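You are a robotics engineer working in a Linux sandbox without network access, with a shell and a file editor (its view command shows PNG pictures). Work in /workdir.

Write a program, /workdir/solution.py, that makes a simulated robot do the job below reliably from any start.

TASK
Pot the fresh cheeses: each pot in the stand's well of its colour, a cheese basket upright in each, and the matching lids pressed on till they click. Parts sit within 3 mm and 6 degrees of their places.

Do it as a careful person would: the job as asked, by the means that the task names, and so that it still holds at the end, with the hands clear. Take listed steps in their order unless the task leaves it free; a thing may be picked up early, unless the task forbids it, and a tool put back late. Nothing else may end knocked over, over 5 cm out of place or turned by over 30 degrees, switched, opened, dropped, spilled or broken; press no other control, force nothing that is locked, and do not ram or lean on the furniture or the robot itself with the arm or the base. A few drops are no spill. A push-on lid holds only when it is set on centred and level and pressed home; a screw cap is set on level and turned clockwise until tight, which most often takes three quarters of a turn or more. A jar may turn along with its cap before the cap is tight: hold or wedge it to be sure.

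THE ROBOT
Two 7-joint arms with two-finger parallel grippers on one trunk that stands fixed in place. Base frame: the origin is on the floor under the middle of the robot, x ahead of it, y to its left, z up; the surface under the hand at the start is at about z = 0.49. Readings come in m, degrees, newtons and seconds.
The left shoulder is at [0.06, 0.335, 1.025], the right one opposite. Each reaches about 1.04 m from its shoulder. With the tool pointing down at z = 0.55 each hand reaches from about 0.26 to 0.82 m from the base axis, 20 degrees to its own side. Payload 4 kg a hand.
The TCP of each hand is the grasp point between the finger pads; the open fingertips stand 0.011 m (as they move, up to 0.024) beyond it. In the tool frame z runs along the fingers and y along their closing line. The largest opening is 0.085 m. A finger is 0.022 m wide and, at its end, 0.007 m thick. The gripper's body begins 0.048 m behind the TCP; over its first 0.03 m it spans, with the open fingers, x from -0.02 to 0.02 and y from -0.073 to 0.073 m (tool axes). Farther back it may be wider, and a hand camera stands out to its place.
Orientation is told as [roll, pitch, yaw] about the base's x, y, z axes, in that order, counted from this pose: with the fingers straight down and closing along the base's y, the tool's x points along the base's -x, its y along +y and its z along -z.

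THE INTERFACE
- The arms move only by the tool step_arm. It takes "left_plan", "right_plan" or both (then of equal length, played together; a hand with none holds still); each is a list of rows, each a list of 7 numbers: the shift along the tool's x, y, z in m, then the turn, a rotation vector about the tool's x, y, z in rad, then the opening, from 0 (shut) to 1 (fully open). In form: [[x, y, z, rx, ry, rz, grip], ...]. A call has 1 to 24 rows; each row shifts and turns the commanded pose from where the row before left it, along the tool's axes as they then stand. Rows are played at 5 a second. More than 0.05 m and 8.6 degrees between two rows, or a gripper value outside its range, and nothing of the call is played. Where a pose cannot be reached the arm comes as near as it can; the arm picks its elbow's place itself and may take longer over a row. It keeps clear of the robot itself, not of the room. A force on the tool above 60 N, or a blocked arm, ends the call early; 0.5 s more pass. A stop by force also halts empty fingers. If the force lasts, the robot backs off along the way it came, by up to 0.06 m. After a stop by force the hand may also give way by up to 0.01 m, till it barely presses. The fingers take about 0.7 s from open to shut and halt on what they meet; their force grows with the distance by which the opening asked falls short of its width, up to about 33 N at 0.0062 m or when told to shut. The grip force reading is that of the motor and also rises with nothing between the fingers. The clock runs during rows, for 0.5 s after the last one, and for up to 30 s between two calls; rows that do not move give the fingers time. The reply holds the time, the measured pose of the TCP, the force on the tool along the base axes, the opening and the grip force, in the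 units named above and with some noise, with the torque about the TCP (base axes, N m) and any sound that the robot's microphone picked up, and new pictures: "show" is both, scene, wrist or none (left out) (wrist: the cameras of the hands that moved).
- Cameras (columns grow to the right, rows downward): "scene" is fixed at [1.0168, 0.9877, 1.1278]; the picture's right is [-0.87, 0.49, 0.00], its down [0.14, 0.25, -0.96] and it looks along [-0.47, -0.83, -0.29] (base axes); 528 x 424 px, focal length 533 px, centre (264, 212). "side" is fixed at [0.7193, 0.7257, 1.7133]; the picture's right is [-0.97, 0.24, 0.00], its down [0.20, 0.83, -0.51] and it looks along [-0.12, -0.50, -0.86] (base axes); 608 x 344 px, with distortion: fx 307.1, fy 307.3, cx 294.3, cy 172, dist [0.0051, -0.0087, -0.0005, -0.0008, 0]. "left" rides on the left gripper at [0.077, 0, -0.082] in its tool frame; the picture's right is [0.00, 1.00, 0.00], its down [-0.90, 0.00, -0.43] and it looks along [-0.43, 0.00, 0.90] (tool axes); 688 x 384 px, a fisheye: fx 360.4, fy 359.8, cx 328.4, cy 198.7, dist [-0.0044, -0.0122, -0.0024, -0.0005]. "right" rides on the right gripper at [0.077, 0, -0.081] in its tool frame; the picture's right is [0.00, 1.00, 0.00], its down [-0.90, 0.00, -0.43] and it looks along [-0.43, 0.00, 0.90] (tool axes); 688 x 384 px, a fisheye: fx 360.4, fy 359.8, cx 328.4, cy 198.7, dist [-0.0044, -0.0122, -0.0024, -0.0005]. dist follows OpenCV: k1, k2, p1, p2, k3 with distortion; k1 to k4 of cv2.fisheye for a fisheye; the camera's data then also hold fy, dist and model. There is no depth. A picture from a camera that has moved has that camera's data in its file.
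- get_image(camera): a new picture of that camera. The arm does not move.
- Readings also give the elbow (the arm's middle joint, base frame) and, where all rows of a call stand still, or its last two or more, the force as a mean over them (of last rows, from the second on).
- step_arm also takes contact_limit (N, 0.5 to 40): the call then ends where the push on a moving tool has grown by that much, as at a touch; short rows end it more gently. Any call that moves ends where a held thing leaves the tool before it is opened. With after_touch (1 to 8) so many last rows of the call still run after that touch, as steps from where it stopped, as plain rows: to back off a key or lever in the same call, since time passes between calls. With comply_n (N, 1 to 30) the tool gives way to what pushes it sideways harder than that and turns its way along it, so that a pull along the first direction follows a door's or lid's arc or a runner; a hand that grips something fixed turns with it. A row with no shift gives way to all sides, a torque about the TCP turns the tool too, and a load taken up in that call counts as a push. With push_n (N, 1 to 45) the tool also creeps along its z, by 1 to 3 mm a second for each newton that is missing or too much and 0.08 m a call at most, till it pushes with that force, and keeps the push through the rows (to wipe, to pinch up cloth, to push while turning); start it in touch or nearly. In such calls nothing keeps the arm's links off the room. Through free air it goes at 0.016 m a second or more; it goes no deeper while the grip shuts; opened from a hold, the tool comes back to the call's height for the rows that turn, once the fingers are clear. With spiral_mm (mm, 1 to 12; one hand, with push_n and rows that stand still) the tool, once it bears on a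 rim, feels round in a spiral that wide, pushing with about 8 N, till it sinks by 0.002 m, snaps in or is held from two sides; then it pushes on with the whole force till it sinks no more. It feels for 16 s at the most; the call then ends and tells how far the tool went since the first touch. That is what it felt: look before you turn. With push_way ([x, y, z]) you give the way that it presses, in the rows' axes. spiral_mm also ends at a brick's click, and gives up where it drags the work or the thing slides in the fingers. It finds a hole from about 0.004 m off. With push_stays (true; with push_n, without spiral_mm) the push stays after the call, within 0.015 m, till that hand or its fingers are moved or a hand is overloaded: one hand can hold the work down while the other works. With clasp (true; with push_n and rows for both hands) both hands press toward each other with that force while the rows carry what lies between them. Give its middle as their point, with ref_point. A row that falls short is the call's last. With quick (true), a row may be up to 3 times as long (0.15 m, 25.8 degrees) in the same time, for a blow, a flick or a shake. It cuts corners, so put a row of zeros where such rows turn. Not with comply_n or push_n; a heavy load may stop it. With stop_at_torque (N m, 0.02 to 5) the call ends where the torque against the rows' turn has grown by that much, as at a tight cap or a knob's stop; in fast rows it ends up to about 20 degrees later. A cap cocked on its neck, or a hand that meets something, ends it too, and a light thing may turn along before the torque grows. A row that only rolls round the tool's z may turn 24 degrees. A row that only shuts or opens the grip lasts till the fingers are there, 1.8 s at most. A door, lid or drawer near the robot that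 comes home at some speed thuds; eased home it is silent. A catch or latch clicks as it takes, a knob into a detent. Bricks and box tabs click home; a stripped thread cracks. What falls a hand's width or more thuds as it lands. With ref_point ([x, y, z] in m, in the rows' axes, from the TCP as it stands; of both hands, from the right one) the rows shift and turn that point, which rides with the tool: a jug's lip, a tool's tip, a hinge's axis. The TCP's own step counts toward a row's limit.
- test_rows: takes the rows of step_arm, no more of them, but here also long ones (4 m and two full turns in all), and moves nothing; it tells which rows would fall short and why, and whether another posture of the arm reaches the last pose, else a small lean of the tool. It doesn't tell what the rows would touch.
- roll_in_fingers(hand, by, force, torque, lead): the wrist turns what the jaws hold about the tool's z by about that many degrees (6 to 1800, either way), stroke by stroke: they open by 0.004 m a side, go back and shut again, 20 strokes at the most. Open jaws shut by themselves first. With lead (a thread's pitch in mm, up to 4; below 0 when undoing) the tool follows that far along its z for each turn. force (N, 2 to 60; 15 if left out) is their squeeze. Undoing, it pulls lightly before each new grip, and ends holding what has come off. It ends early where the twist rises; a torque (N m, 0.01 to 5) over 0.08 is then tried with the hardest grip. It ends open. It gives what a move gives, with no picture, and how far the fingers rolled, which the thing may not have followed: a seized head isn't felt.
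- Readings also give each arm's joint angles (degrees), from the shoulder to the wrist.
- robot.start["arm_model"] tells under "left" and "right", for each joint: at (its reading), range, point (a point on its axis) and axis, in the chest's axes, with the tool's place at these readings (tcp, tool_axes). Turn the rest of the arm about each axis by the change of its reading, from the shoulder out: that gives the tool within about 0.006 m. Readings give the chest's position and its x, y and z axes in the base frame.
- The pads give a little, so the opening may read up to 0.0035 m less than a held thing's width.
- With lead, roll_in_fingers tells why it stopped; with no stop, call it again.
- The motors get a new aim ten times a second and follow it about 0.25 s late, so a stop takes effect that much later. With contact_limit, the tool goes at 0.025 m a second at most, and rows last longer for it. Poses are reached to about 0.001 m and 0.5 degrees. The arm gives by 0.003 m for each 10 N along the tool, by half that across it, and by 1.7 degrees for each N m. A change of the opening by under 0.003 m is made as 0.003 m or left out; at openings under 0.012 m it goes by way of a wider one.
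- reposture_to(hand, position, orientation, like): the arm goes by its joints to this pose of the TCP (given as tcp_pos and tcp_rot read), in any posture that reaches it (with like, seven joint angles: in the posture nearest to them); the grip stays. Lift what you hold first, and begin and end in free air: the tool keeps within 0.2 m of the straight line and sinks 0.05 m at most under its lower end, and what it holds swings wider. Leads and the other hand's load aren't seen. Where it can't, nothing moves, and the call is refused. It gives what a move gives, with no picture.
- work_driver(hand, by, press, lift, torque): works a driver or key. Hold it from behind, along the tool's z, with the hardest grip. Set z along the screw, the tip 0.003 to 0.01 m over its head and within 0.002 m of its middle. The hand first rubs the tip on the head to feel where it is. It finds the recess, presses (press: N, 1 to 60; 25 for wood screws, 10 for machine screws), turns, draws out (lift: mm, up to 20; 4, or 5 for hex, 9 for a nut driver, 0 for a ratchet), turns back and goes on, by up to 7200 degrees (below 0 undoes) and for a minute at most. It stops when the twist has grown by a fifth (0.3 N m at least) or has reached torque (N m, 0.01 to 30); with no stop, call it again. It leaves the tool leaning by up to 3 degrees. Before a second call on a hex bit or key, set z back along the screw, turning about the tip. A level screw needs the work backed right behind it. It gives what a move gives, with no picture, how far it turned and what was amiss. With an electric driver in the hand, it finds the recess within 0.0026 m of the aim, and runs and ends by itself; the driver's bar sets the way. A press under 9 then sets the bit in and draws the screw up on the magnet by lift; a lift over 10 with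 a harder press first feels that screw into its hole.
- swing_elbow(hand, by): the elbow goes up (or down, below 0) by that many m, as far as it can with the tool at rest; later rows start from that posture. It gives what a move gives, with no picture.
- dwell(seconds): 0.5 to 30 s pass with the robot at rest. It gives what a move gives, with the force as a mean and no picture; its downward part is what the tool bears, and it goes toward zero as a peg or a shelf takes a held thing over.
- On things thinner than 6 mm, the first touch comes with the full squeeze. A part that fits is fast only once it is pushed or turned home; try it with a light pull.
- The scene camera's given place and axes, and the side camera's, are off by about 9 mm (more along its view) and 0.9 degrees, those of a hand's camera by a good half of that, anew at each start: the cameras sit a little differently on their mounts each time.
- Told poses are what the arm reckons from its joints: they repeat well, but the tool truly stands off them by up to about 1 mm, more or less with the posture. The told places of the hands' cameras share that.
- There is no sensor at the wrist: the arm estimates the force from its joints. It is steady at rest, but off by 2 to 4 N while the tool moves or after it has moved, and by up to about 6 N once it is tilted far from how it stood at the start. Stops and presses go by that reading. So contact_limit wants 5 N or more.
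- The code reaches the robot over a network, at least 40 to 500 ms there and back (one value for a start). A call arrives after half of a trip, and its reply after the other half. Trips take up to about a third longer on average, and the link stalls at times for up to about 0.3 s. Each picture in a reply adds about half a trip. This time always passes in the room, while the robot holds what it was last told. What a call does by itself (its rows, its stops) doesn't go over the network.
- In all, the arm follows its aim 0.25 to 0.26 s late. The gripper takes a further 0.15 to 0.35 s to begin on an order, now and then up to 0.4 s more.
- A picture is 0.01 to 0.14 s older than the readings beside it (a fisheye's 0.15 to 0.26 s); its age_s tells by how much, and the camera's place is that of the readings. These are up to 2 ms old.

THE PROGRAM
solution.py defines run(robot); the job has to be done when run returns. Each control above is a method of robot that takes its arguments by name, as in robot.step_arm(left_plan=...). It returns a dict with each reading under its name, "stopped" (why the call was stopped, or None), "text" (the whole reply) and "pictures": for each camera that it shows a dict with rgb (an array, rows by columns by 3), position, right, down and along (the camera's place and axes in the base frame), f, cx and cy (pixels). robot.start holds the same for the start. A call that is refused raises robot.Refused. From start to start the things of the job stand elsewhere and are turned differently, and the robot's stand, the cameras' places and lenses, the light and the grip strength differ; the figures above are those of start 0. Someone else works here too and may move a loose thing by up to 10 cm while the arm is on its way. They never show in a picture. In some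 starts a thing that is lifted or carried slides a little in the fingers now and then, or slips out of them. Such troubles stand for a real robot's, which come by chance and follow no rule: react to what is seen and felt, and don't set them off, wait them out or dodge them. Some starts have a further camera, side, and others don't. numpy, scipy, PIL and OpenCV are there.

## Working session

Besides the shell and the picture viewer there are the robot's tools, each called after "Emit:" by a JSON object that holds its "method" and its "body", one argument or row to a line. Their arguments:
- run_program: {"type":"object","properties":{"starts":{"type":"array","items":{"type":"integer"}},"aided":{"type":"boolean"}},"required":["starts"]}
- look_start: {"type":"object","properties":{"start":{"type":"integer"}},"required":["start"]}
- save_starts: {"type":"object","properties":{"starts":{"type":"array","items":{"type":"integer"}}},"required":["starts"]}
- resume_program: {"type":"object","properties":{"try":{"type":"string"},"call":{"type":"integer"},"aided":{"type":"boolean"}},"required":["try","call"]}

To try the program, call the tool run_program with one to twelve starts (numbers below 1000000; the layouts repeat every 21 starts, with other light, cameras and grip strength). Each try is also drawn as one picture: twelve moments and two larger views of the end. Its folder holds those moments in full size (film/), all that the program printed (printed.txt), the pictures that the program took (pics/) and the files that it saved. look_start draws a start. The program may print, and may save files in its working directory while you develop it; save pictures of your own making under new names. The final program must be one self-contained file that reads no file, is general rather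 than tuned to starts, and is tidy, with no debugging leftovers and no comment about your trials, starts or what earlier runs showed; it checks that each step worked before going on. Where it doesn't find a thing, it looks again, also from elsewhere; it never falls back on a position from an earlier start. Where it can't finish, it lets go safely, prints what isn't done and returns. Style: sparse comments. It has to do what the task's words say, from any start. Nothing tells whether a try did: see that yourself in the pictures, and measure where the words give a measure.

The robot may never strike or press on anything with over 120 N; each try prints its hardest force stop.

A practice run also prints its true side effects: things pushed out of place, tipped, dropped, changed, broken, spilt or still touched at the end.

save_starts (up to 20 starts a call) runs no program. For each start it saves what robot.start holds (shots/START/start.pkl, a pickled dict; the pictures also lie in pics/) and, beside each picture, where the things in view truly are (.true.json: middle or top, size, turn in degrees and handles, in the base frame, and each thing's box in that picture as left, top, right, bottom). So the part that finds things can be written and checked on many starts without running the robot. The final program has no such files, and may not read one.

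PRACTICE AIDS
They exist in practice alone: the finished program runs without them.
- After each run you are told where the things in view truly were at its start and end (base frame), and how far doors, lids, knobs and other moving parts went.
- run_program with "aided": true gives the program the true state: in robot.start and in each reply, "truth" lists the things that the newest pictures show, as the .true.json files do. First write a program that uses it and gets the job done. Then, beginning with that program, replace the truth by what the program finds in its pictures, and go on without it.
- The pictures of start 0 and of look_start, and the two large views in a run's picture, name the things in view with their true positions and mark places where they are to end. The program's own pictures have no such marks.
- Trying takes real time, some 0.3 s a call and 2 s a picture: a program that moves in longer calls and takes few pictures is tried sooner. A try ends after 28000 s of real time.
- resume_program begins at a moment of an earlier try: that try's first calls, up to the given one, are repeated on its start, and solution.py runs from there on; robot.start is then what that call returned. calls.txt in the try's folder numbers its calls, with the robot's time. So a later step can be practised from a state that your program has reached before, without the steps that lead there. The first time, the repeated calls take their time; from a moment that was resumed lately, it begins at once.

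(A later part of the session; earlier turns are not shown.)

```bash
        best = self.home(arm, held)
        return best if best[0] < 2.5 else min(best, self.aside(arm, held, relays, thing), key=lambda option: option[0])

    def pick(self, thing):
        """The arm and pose for the grip that brings the thing furthest on its way, or None."""
        best, relays = (np.inf, None), self.relays(thing)
        for skew, arm in itertools.product(sorted({sign * skew for skew in SKEWS for sign in (1, -1)}, key=abs), self.arms):
            held = in_hand(thing, skew)
            cost, p, R = self.grasp(arm, thing, held)
            if cost + (0 if abs(skew) < 33 else 2.5 if abs(skew) < 62 else 7) < best[0]:
                cost += self.place(arm, held, relays, thing)[0]
                if cost < best[0]:
                    best = cost, (arm, p, R)
        note('pick', thing, best[0])
        return best[1]


NOWHERE = np.inf, None, None, None
HAND_AROUND = {kind: hand_points(width, width + 0.02) for kind, width in WIDTH.items()}
E
cat > src/g_job.py <<'E'


class Job:
    def __init__(self, robot):
        self.arms = self.left, self.right = Arm(robot, "left"), Arm(robot, "right")
        self.scene = self.planner = None
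        self.clicked = set()

    def use(self, arm):
        for other in self.arms:
            if other is not arm:
                other.park()
        return arm

    def find_stand(self):
        """Scan from the height at which the hands start till the stand's wells show."""
        for arm, x, y in ((self.left, 0.6, 0.18), (self.left, 0.55, 0.3), (self.left, 0.7, 0.1), (self.left, 0.6, 0.5),
                          (self.right, 0.6, -0.05), (self.right, 0.6, -0.25)):
            views = self.use(arm).observe(np.array([x, y, arm.floor - 0.2]), 0.33)
            wells = find_wells(views, arm.floor - np.arange(0.08, 0.42, 0.01))
            if wells:
                return arm, wells
        raise Trouble("the stand is nowhere to be seen")

    def calibrate(self):
        """Measure the stand, both camera mounts and all the parts together."""
        first, wells = self.find_stand()
        scene = self.scene = Scene(wells)
        self.planner = Planner(scene, self.arms)
        views = []
        for arm in sorted(self.arms, key=lambda arm: arm is not first):
            self.use(arm).floor = scene.board + 0.125
            target = scene.stand_frame()[0] + [0, 0 if arm is first else 0.13 * arm.outward, 0.02]
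            for distance, facing, slant in ((0.29, 180, 33), (0.23, 120, 0), (0.28, 50, 30)):
                views += arm.observe(target, distance, facing * arm.outward, slant)
            own = [view for view in views if view.arm is arm]
            if arm is first:
                fit([[well] for well in wells], own, COARSE + FINE, LEVEL, arms=[arm])
                scene.square_up()
            fit([wells], own, FINE if arm is first else COARSE + FINE, LEVEL * (arm is first), arms=[arm])
            views += self.sweep(arm)
        scene.detect(views)
        fit([wells] + [[thing] for thing in scene.loose], views, FINE, LEVEL, scene.everything(), self.arms)
        for thing in scene.loose:
            fit([[thing]], views, FINE, FREE, scene.everything())
            scene.settle(thing, views)
        scene.chart(views)
        for arm in self.arms:
            arm.floor = scene.board + 0.11
        note('calibrated', [arm.mount for arm in self.arms], scene.board)

    def sweep(self, arm, spread=1.0):
        """Pictures from above of the arm's half of the work top."""
        middle = self.scene.stand_frame()[0]
        corners = ((0.13, 0.12), (0.13, 0.36), (-0.11, 0.36), (-0.11, 0.12))
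        self.use(arm)
        return [view for x, y in corners for view in arm.observe(middle + spread * np.array([x, y * arm.outward, 0]), 0.36)]

    def inspect(self, arm, place):
        """Look over a place from three sides and bring the scene up to date."""
        place = np.array([*place[:2], self.scene.board + 0.02])
        views = []
        for facing, slant in ((180, 25), (140, 0), (90, 25)):
            views += arm.observe(place, 0.3, facing * arm.outward, slant)
        for view in views if arm.held else ():
            view.hide(arm.held.moved(*view.tool))
        self.scene.update(views)

    def in_fingers(self, view, held):
        """Where this view shows the thing that is about so in the hand, and how surely."""
        p, R = view.tool
        thing = held.moved(p, R)
        freedom = np.kron(np.eye(2), R) @ np.diag([0.01, 0.001, 0.01, 0.02, 0.2, 0])
        others = [other for other in self.scene.wells + self.scene.seated]
        fit([[thing]], [view], COARSE[2:] + FINE, freedom, others)
        return thing.seen_from(p, R), thing.match([view], others)[0]

    def pick(self, arm, thing, p, R):
        scene, width = self.scene, WIDTH[thing.kind]
        held = thing.seen_from(p, R)
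        self.use(arm).width = width + 0.02
        arm.travel(self.planner.standoff(arm, p, R), R)
        view = arm.look()
        if not scene.confirm(thing, view):
            raise Trouble(f"the {thing} is not where it was")
        R = turn(swing(R @ held.axis, thing.axis)) @ R
        p = thing.centre - R @ held.centre
        arm.move([(p - 0.075 * R[:, 2], R), (p - 0.05 * R[:, 2], R)])
        if not arm.feel(p, R):
            raise Trouble(f"the hand met something on its way to the {thing}")
        held = thing.seen_from(*arm.pose())
        seen, score = self.in_fingers(arm.look(), held)
        note('around', thing, held.centre, held.axis, seen.centre - held.centre, seen.axis - held.axis, score)
        if score < 0.4 or np.linalg.norm(seen.centre - held.centre) > 0.006:
            raise Trouble(f"the {thing} is not between the fingers")
        arm.grip(width - 0.0065)
        if abs(arm.read("grip_width") - width) > 0.004:
            raise Trouble(f"the fingers did not close on the {thing}")
        scene.loose.remove(thing)
        self.bias = seen.centre - held.centre, seen.axis - held.axis
        arm.held = Thing(held.kind, held.colour, held.centre * [1, 0, 1], unit(held.axis * [1, 0, 1]))
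        arm.move([(p + 0.015 * UP, R), (arm.lifted(p - 0.06 * R[:, 2], R, arm.held), R)])

    def check_load(self, arm, view):
        """See how the thing sits in the fingers now; tells whether it has stayed as it was."""
        held = arm.held
        if arm.read("grip_width") < WIDTH[held.kind] - 0.005:
            raise Trouble(f"the {held} slipped out of the fingers")
        expected = Thing(held.kind, held.colour, held.centre + self.bias[0], unit(held.axis + self.bias[1]))
        seen, score = self.in_fingers(view, expected)
        shift, tilt = (seen.centre - expected.centre) * [1, 0, 1], (seen.axis - expected.axis) * [1, 0, 1]
        note('load', held, shift, tilt, score)
        if np.linalg.norm(shift) < 0.0015 and np.linalg.norm(tilt) < 0.04:
            return True
        arm.held = Thing(held.kind, held.colour, held.centre + shift, unit(held.axis + tilt))
        return False

    def put(self, arm):
        """Set the held thing down: in its place if the arm can, else in between."""
        scene, planner = self.scene, self.planner
        for _ in range(6):
            cost, p, R, goal = planner.place(arm, arm.held, planner.relays(None))
            if goal is None:
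                break
            home = min(scene.wells, key=lambda well: np.linalg.norm((well.centre - goal.centre)[:2]))
            home = home if np.linalg.norm((home.centre - goal.centre)[:2]) < 0.01 else None
            note('put', goal, goal.centre, goal.axis, cost, home)
            arm.travel(planner.hover(arm, p, R, arm.held), R)
            view = arm.look()
            if not self.check_load(arm, view):
                continue
            view.hide(arm.held.moved(*view.tool))
            if home:
                before = home.centre
                if not scene.follow_stand([view]):
                    self.inspect(arm, goal.centre)
                    continue
                p, goal.centre = p + home.centre - before, goal.centre + home.centre - before
            if self.lower(arm, p, R, ENTRY[goal.kind] if home else 0.004):
                return self.let_go(arm, goal, home)
            planner.failed.append((arm.side, p, R))
        raise Trouble(f"the {arm.held} could not be set down")

    def lower(self, arm, p, R, entry):
        """Bring the held thing down the last way by feel; lifts it again if it meets something too soon."""
        above = p + (entry + 0.008) * UP
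        arm.move([(np.array([*p[:2], max(arm.aim[0][2], above[2])]), R), (above, R)])
        error = (p + R @ arm.held.centre - arm.held.moved(*arm.pose()).centre) * [1, 1, 0]
        arm.heard = ""
        arm.follow([(above + error, R)])
        arm.feel(p + error - 0.0015 * UP, R)
        short = arm.pose()[0][2] - p[2]
        note('lowered', error, short, arm.read("ft_force"), arm.reply["stopped"], arm.heard)
        if short < (0.006 if arm.held.kind == "basket" else 0.003):
            return True
        arm.move([(above, R)])
        return False

    def let_go(self, arm, goal, home):
        scene, (p, R) = self.scene, arm.aim
        arm.grip(WIDTH[goal.kind] + 0.016)
        arm.held = None
        (scene.seated if home else scene.loose).append(goal)
        arm.move([(p - 0.04 * R[:, 2], R), (self.planner.standoff(arm, p, R), R)])
        view = arm.look()
        if home:
            scene.follow_stand([view])
            guess, others = goal.copy(), [other for other in scene.everything() if other is not goal]
            fit([[guess]], [view], FINE, RESTING, others)
            score, count = guess.match([view], others)
            note('seated', goal, guess.centre - goal.centre, score, count)
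            if score < 0.3 or np.linalg.norm(guess.centre - goal.centre) > 0.003:
                scene.seated.remove(goal)
                raise Trouble(f"the {goal} does not sit right")
        elif not scene.confirm(goal, view):
            raise Trouble(f"the {goal} did not stay where it was put")
        if home and goal.kind == "lid" and "snap" in arm.heard:
            self.clicked.add(goal.colour)

    def press(self, lid):
        """Push on the lid's middle with the shut fingertips, harder each time, till it clicks."""
        options, top = [], lid.point(lid.shape.height)
        for arm, lean in itertools.product(self.arms, (0, 0.15, 0.3, 0.45)):
            R = turn(swing(-UP, unit(lean * unit((top - arm.shoulder) * [1, 1, 0]) - UP))) @ TWISTS @ DOWN
            p = top - fingertip(0) * R[:, :, 2] + 0.011 * lean * UP
            cost = arm.strain(p, R) + arm.strain(self.planner.standoff(arm, p, R), R) + 6 * lean + 0.3 * (R @ GAZE)[:, 0]
            options.append((cost.min(), arm, p[cost.argmin()], R[cost.argmin()]))
        cost, arm, p, R = min(options, key=lambda option: option[0])
        if cost == np.inf:
            raise Trouble(f"the {lid} is out of reach")
        self.use(arm).travel(self.planner.standoff(arm, p, R), R)
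        before = lid.centre
        if not self.scene.follow_stand([arm.look()]):
            raise Trouble("the stand is not where it was")
        p = p + lid.centre - before
        arm.width, arm.heard = 0.0, ""
        arm.move([(p + 0.04 * UP, R)])
        arm.grip(0.0)
        arm.move([(p + 0.008 * UP, R)])
        arm.feel(p - 0.002 * UP, R)
        for force in (20, 32, 45):
            if "snap" not in arm.heard:
                arm.play(np.zeros((8, 6)), push_n=force, push_way=list(map(float, -UP @ R)))
                note('press', lid, force, arm.pose()[0] - p, arm.read("ft_force"), arm.heard, arm.reply["stopped"])
        arm.aim = arm.pose()
        arm.move([(p + 0.05 * UP, R)])
        if "snap" not in arm.heard:
            raise Trouble(f"the {lid} did not click")
        self.clicked.add(lid.colour)

    def recover(self, arm, place):
        """Free the hand, rise clear and look over the place where things went wrong."""
        if arm.held and arm.read("grip_width") > WIDTH[arm.held.kind] - 0.005:
            self.put(arm)
        arm.held = None
        arm.aim = p, R = arm.pose()
        arm.grip(min(arm.read("grip_width") + 0.02, OPENING))
        arm.move([(arm.lifted(p - 0.05 * R[:, 2], R), R)])
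        arm.width = OPENING
        self.inspect(arm, place)

    def stage(self, kind):
        """Bring every thing of this kind to its place."""
        scene, tries, searches = self.scene, collections.Counter(), 0
        for _ in range(40):
            lids = [part for part in scene.seated if part.kind == "lid" and part.colour not in self.clicked and tries[part.colour, 0] < 3]
            wanted = {goal.colour for goal in scene.goals(kind)}
            things = [thing for thing in scene.loose if thing.kind == kind and thing.colour in wanted and tries[thing.colour] < 8 + 12 * (kind == "basket")]
            things.sort(key=lambda thing: np.linalg.norm(thing.centre - scene.stand_frame()[0]))
            arm, place = self.left, scene.stand_frame()[0]
            try:
                if lids:
                    tries[lids[0].colour, 0] += 1
                    self.press(lids[0])
                    continue
                thing, plan = next(((thing, plan) for thing in things if (plan := self.planner.pick(thing))), (None, None))
                if plan:
                    tries[thing.colour] += 1
                    arm, place = plan[0], thing.centre
                    self.pick(arm, thing, *plan[1:])
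                    self.put(arm)
                elif wanted and searches < 3:
                    searches += 1
                    scene.update([view for arm in self.arms for view in self.sweep(arm, 0.7 + 0.25 * searches)])
                else:
                    return
            except Trouble as trouble:
                note('TROUBLE', trouble)
                self.recover(arm, place)

    def undone(self):
        scene = self.scene
        left = [f"no {kind} at the {well.colour} well" for well in scene.wells for kind in KINDS[len(scene.stack(well)):]]
        return left + [f"the {part} has not clicked" for part in scene.seated if part.kind == "lid" and part.colour not in self.clicked]


def run(robot):
    job = Job(robot)
    job.calibrate()
    for kind in KINDS:
        job.stage(kind)
    for arm in job.arms:
        arm.park()
    print("Not done: " + "; ".join(job.undone()) if job.undone() else "All four cheeses are potted.")
E
python3 - <<'E'
s=open('/workdir/src/a_head.py').read()
s=s.replace('import contextlib','import collections\nimport contextlib')
open('/workdir/src/a_head.py','w').write(s)
s=open('/workdir/src/b_view.py').read()
s=s.replace('''    def facing(self''','''    def hide(self, thing):
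        self.cover(self.free, thing.hull(), 6)

    def facing(self''')
open('/workdir/src/b_view.py','w').write(s)
E
cat > dev/tail.py <<'E'


import pickle, time, traceback
np.set_printoptions(linewidth=220, precision=4, suppress=True)
_log = open('notes.txt', 'w'); _R = []
def note(*a):
    f = lambda x: '%.4f' % x if isinstance(x, (float, np.floating)) else str(x)
    print('[%d %.0f]' % (len(_R[0].log) - 1, _R[0].t) if _R else '', *map(f, a), file=_log, flush=True)
class Rec:
    def __init__(s, robot):
        s._r = robot; s.start = robot.start; s.Refused = robot.Refused; s.log = [('start', {}, robot.start)]; s.t0 = time.time(); s.t = 0
    def __getattr__(s, n):
        f = getattr(s._r, n)
        def g(**k):
            r = f(**k); s.t = r.get('time_s', s.t)
            q = dict(r); q['pictures'] = {c: {**p, 'rgb': cv2.imencode('.png', p['rgb'])[1]} for c, p in r.get('pictures', {}).items()}
            s.log.append((n, k, q))
            x = [l for l in r.get('text', '').split('\n') if n != 'get_image' and l and not l.startswith(('left_', 'right_', 'chest', 'time_s', 'left joints', 'right joints', 'taken'))]
            if x or r.get('stopped'): note('   reply', r.get('stopped'), x)
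            return r
        return g
_run = run
def run(robot):
    r = Rec(robot); _R.append(r)
    try: _run(r)
    except Exception:
        note(traceback.format_exc()); print('CRASH', traceback.format_exc().strip().split('\n')[-1])
    pickle.dump(r.log, open('log.pkl', 'wb')); note('real', round(time.time() - r.t0), 'cpu', round(time.process_time()))
E
cat > dev/build.py <<'E'
import glob,sys,re
src=''.join(open(f).read() for f in sorted(glob.glob('/workdir/src/*.py')))
if 'final' in sys.argv: src=re.sub(r'(?m)^ *note\(.*\n','',src)
else: src+=open('/workdir/dev/tail.py').read()
compile(src,'solution.py','exec'); open('/workdir/solution.py','w').write(src); print(len(src.splitlines()),'lines')
E
cat >> dev/lib.py <<'E'
VERB=False
def note(*a):
    if VERB: print(*[('%.4f'%x if isinstance(x,(float,np.floating)) else x) for x in a])
E
cat > dev/t2.py <<'E'
exec(open('/workdir/dev/lib.py').read())
import time
class RB: pass
ims=[]
for s in (list(map(int,sys.argv[1:])) or STARTS):
    arms,V,T=load(s); rb=RB(); rb.start=survey(s)[0]
    L,R=V[7:],V[:7]
    wells=find_wells([V[9]],np.arange(0.7,0.92,0.01))
    fit([[w] for w in wells],L[:3],COARSE+FINE,LEVEL,arms=[arms['left']])
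    sc=Scene(wells); sc.square_up(); fit([wells],L[:3],FINE,LEVEL,arms=[arms['left']])
    fit([wells],R,COARSE+FINE,RESTING*0,arms=[arms['right']])
    for v in V: v.settle()
    sc.detect(V); sc.chart(V)
    ims.append(cv2.resize(np.uint8(np.dstack([sc.ground*7000,np.clip(sc.room*2500,0,255),sc.ground*7000]))[::-1,::-1],None,fx=1.4,fy=1.4))
    pickle.dump((sc.wells,sc.loose,sc.ground,sc.room,rb.start['arm_model']),open(f'/workdir/dev/sc{s}.pkl','wb'))
montage(ims,'v/a.png',4)
E
python3 dev/build.py; python3 dev/t2.py
```

```text
1153 lines
```

View /workdir/v/a.png

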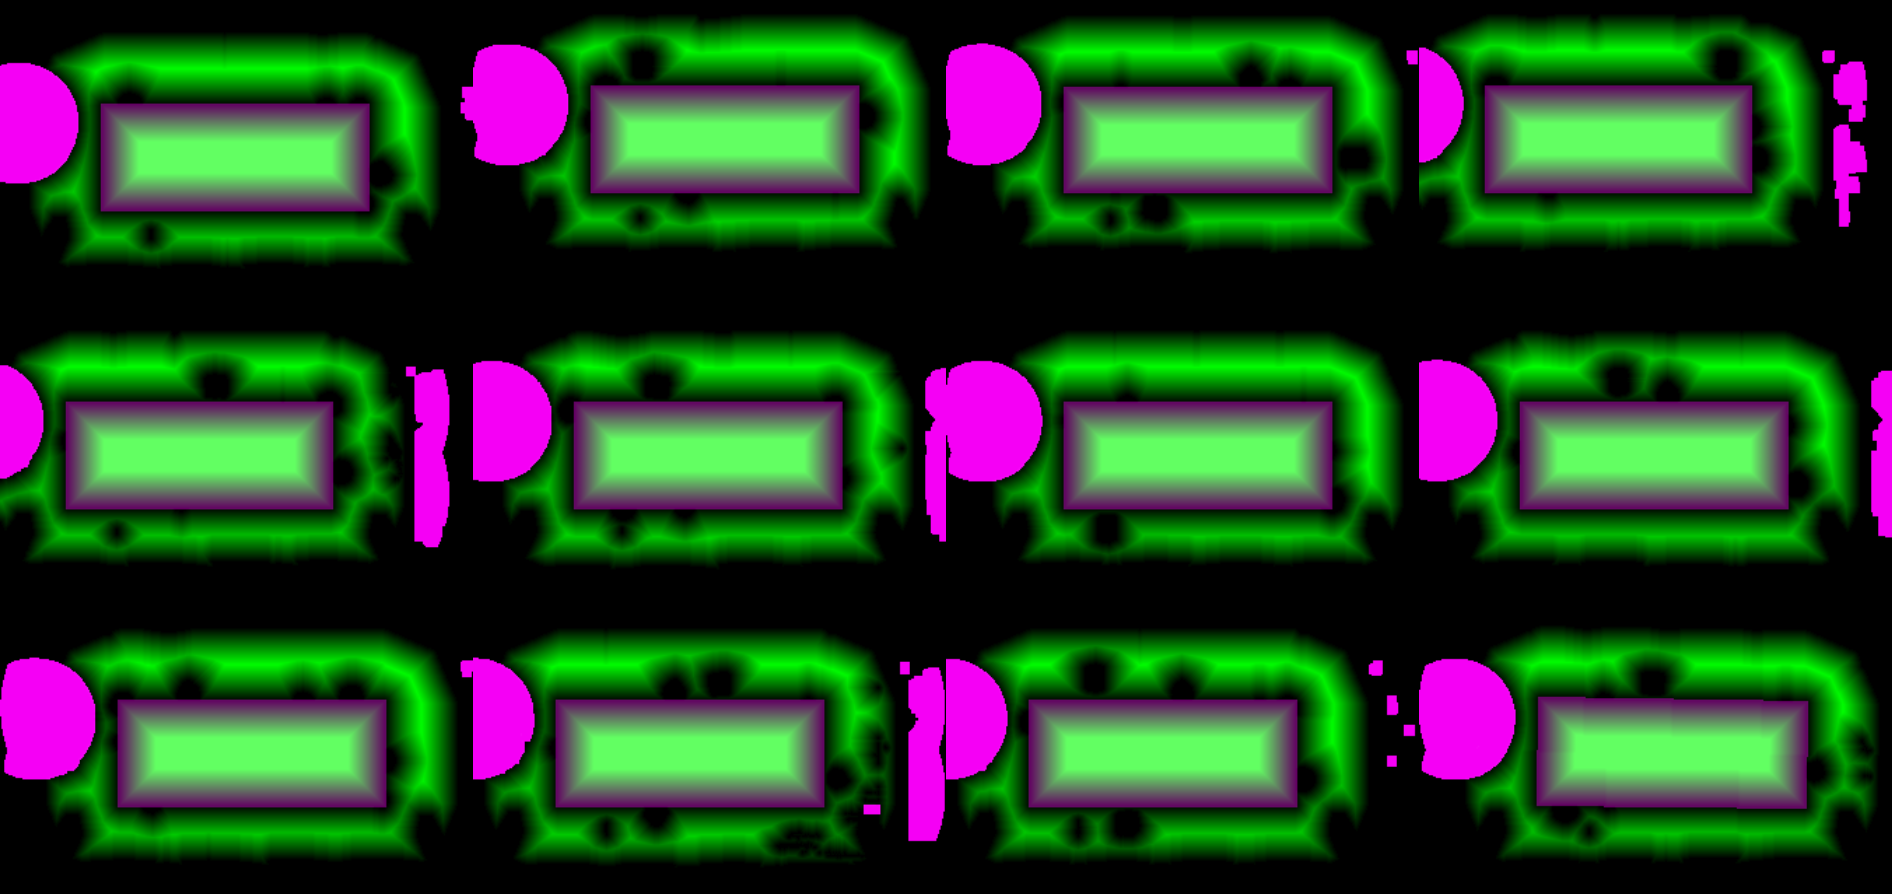

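```bash
cd /workdir && wc -l src/*.py dev/*.py && cat src/a_head.py src/b_view.py
```

```text
   68 src/a_head.py
   76 src/b_view.py
  188 src/c_shape.py
  253 src/d_scene.py
  152 src/e_arm.py
  124 src/f_plan.py
  264 src/g_job.py
   70 dev/arm0.py
   33 dev/base.py
    5 dev/build.py
   30 dev/cal.py
   10 dev/close.py
   12 dev/data.py
   18 dev/k1.py
   48 dev/lib.py
   12 dev/mont.py
   25 dev/pix.py
   41 dev/prof.py
   18 dev/q1.py
   11 dev/rec.py
   22 dev/t1.py
   16 dev/t2.py
   28 dev/tail.py
   15 dev/tr.py
 1539 total
"""Pot the fresh cheeses: pots into their wells, a basket into each, the lids pressed on."""
import collections
import contextlib
import itertools

import cv2
import numpy as np
from scipy.spatial.transform import Rotation

UP = np.array([0.0, 0.0, 1.0])
DOWN = np.diag([-1.0, 1.0, -1.0])
OPENING = 0.085
LENS = np.array([0.077, 0.0, -0.082])
GAZE = np.array([-0.43, 0.0, 0.903])
COLOURS = ("blue", "red", "yellow", "green")


def unit(v):
    return v / (np.linalg.norm(v, axis=-1, keepdims=True) + 1e-12)


def turn(v):
    return Rotation.from_rotvec(v).as_matrix()


def rotvec(R):
    return Rotation.from_matrix(R).as_rotvec()


def angle(a, b):
    return np.degrees(np.arccos(np.clip(np.sum(unit(a) * unit(b), axis=-1), -1, 1)))


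def swing(a, b):
    """Rotation vector of the shortest turn from direction a to b."""
    return unit(np.cross(a, b) + [1e-9, 0, 0]) * np.radians(angle(a, b))


def heading(degrees):
    return np.array([np.cos(np.radians(degrees)), np.sin(np.radians(degrees)), 0.0])


def attitude(lean, twist):
    return turn(lean) @ turn(twist * UP) @ DOWN


def lean_twist(R):
    lean = swing(-UP, R[:, 2])
    flat = turn(-lean) @ R @ DOWN
    return lean, np.arctan2(flat[1, 0], flat[0, 0])


def ramp(x, zero, one):
    return np.clip((x - zero) / (one - zero), 0, 1)


def fingertip(width):
    """How far the fingertips stand beyond the TCP at this opening."""
    return 0.011 + 0.0571 * (np.sqrt(1 - (width / 0.1142 - 0.103) ** 2) - 0.767)


def finger_boxes(width):
    """Corners of the pads, knuckles and links of both fingers, in the tool frame."""
    tip, y = fingertip(width), width / 2
    boxes = [((-0.011, 0.011), (y, y + 0.008), (tip - 0.038, tip)),
             ((-0.014, 0.014), (y, y + 0.017), (tip - 0.05, tip - 0.03)),
             ((-0.02, 0.02), (y - 0.004, y + 0.032), (-0.09, tip - 0.04))]
    return [np.array(list(itertools.product(*box))) * [1, side, 1] for box in boxes for side in (1, -1)]


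class View:
    """A hand camera's picture, sorted into colours, with the pose that it was taken from."""

    def __init__(self, picture, arm):
        self.arm, self.tool = arm, arm.pose()
        self.lens = {key: picture[key] for key in ("f", "fy", "cx", "cy", "dist")}
        self.told = np.array(picture["position"]), np.stack([picture[k] for k in ("right", "down", "along")], 1)
        self.rgb = np.asarray(picture["rgb"])
        self.width = arm.read("grip_width")
        self.settle()
        self.sort()

    def settle(self):
        place, axes = self.told
        self.place, self.axes = place + axes @ self.arm.mount[:3], axes @ turn(self.arm.mount[3:])
        self.free = self.unhidden()

    def project(self, points):
        x, lens = (points - self.place) @ self.axes, self.lens
        r = np.hypot(x[..., 0], x[..., 1]) + 1e-12
        t = np.minimum(np.arctan2(r, x[..., 2]), 1.3)
        t = t * np.polyval([*lens["dist"][::-1], 1], t * t) / r
        return np.stack([lens["f"] * t * x[..., 0] + lens["cx"], lens["fy"] * t * x[..., 1] + lens["cy"]], -1)

    def rays(self, pixels):
        lens = self.lens
        x = (np.asarray(pixels) - [lens["cx"], lens["cy"]]) / [lens["f"], lens["fy"]]
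        t = r = np.linalg.norm(x, axis=-1, keepdims=True)
        for _ in range(5):
            t = r / np.polyval([*lens["dist"][::-1], 1], np.minimum(t * t, 1.7))
        return np.concatenate([unit(x) * np.sin(t), np.cos(t)], -1) @ self.axes.T

    def sample(self, layer, pixels):
        return cv2.remap(layer, pixels.astype(np.float32), None, cv2.INTER_LINEAR)

    def unhidden(self):
        """Where the picture shows the room: not the fingers, and not the fisheye's dark corners."""
        mask = np.zeros(self.rgb.shape[:2], np.uint8)
        cv2.circle(mask, (round(self.lens["cx"]), round(self.lens["cy"])), round(self.lens["f"] * 0.98), 255, -1)
        p, R = self.tool
        for box in finger_boxes(self.width):
            self.cover(mask, p + np.linspace(box[:, None], box[None], 5).reshape(-1, 3) @ R.T)
        return cv2.erode(mask, np.ones((7, 7), np.uint8), borderValue=0)

    def sort(self):
        soft = cv2.GaussianBlur(self.rgb, (0, 0), 0.8).astype(np.float32) / 255
        top = soft.max(2)
        slate = (self.free > 0) & (top > 0.14) & (top < 0.52) & (soft.min(2) > 0.65 * top)
        if slate.mean() > 0.08:
            self.arm.grey = np.median(soft[slate], 0)
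        gain = np.float32([0.97, 1.0, 1.05]) * self.arm.grey[1] / self.arm.grey
        hue, sat, val = cv2.split(cv2.cvtColor(soft * gain, cv2.COLOR_RGB2HSV))
        hue, light = (hue + 60) % 360 - 60, val / self.arm.grey[1]
        lit, bright, clipped = ramp(val, 0.08, 0.16), ramp(light, 1.4, 1.8), ramp(top, 0.93, 0.99)
        layers = {"red": ramp(hue, -35, -25) * ramp(hue - 8 * sat, 19, 13) * ramp(sat, 0.27, 0.4) * lit,
                  "yellow": ramp(hue, 34, 38) * ramp(hue, 68, 60) * ramp(sat - 0.13 * clipped, 0.27, 0.4) * ramp(light, 0.9, 1.3),
                  "green": ramp(hue - 14 * bright, 46, 58) * ramp(hue, 175, 160) * ramp(sat + 0.08 * ramp(hue, 70, 95), 0.2, 0.3) * lit,
                  "blue": ramp(hue, 190, 200) * ramp(hue, 245, 230) * ramp(sat, 0.25, 0.4) * lit,
                  "white": ramp(sat, 0.27, 0.15) * bright,
                  "board": ramp(sat, 0.35, 0.25) * (1 - bright),
                  "wood": ramp(hue, 15, 22) * ramp(hue - 20 * clipped, 42, 36) * ramp(sat, 0.14, 0.22) * ramp(sat, 0.75, 0.65)}
        self.layers = {name: np.uint8(255 * layer) for name, layer in layers.items()}

    def cover(self, mask, points, margin=0):
        """Blank out the convex outline of these points."""
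        outline = cv2.convexHull(np.int32(self.project(points)))
        cv2.fillConvexPoly(mask, outline, 0)
        cv2.polylines(mask, [outline], True, 0, 2 * margin + 1)

    def hide(self, thing):
        self.cover(self.free, thing.hull(), 6)

    def facing(self, point, limit=58):
        return angle(point - self.place, self.axes[:, 2]) < limit
```

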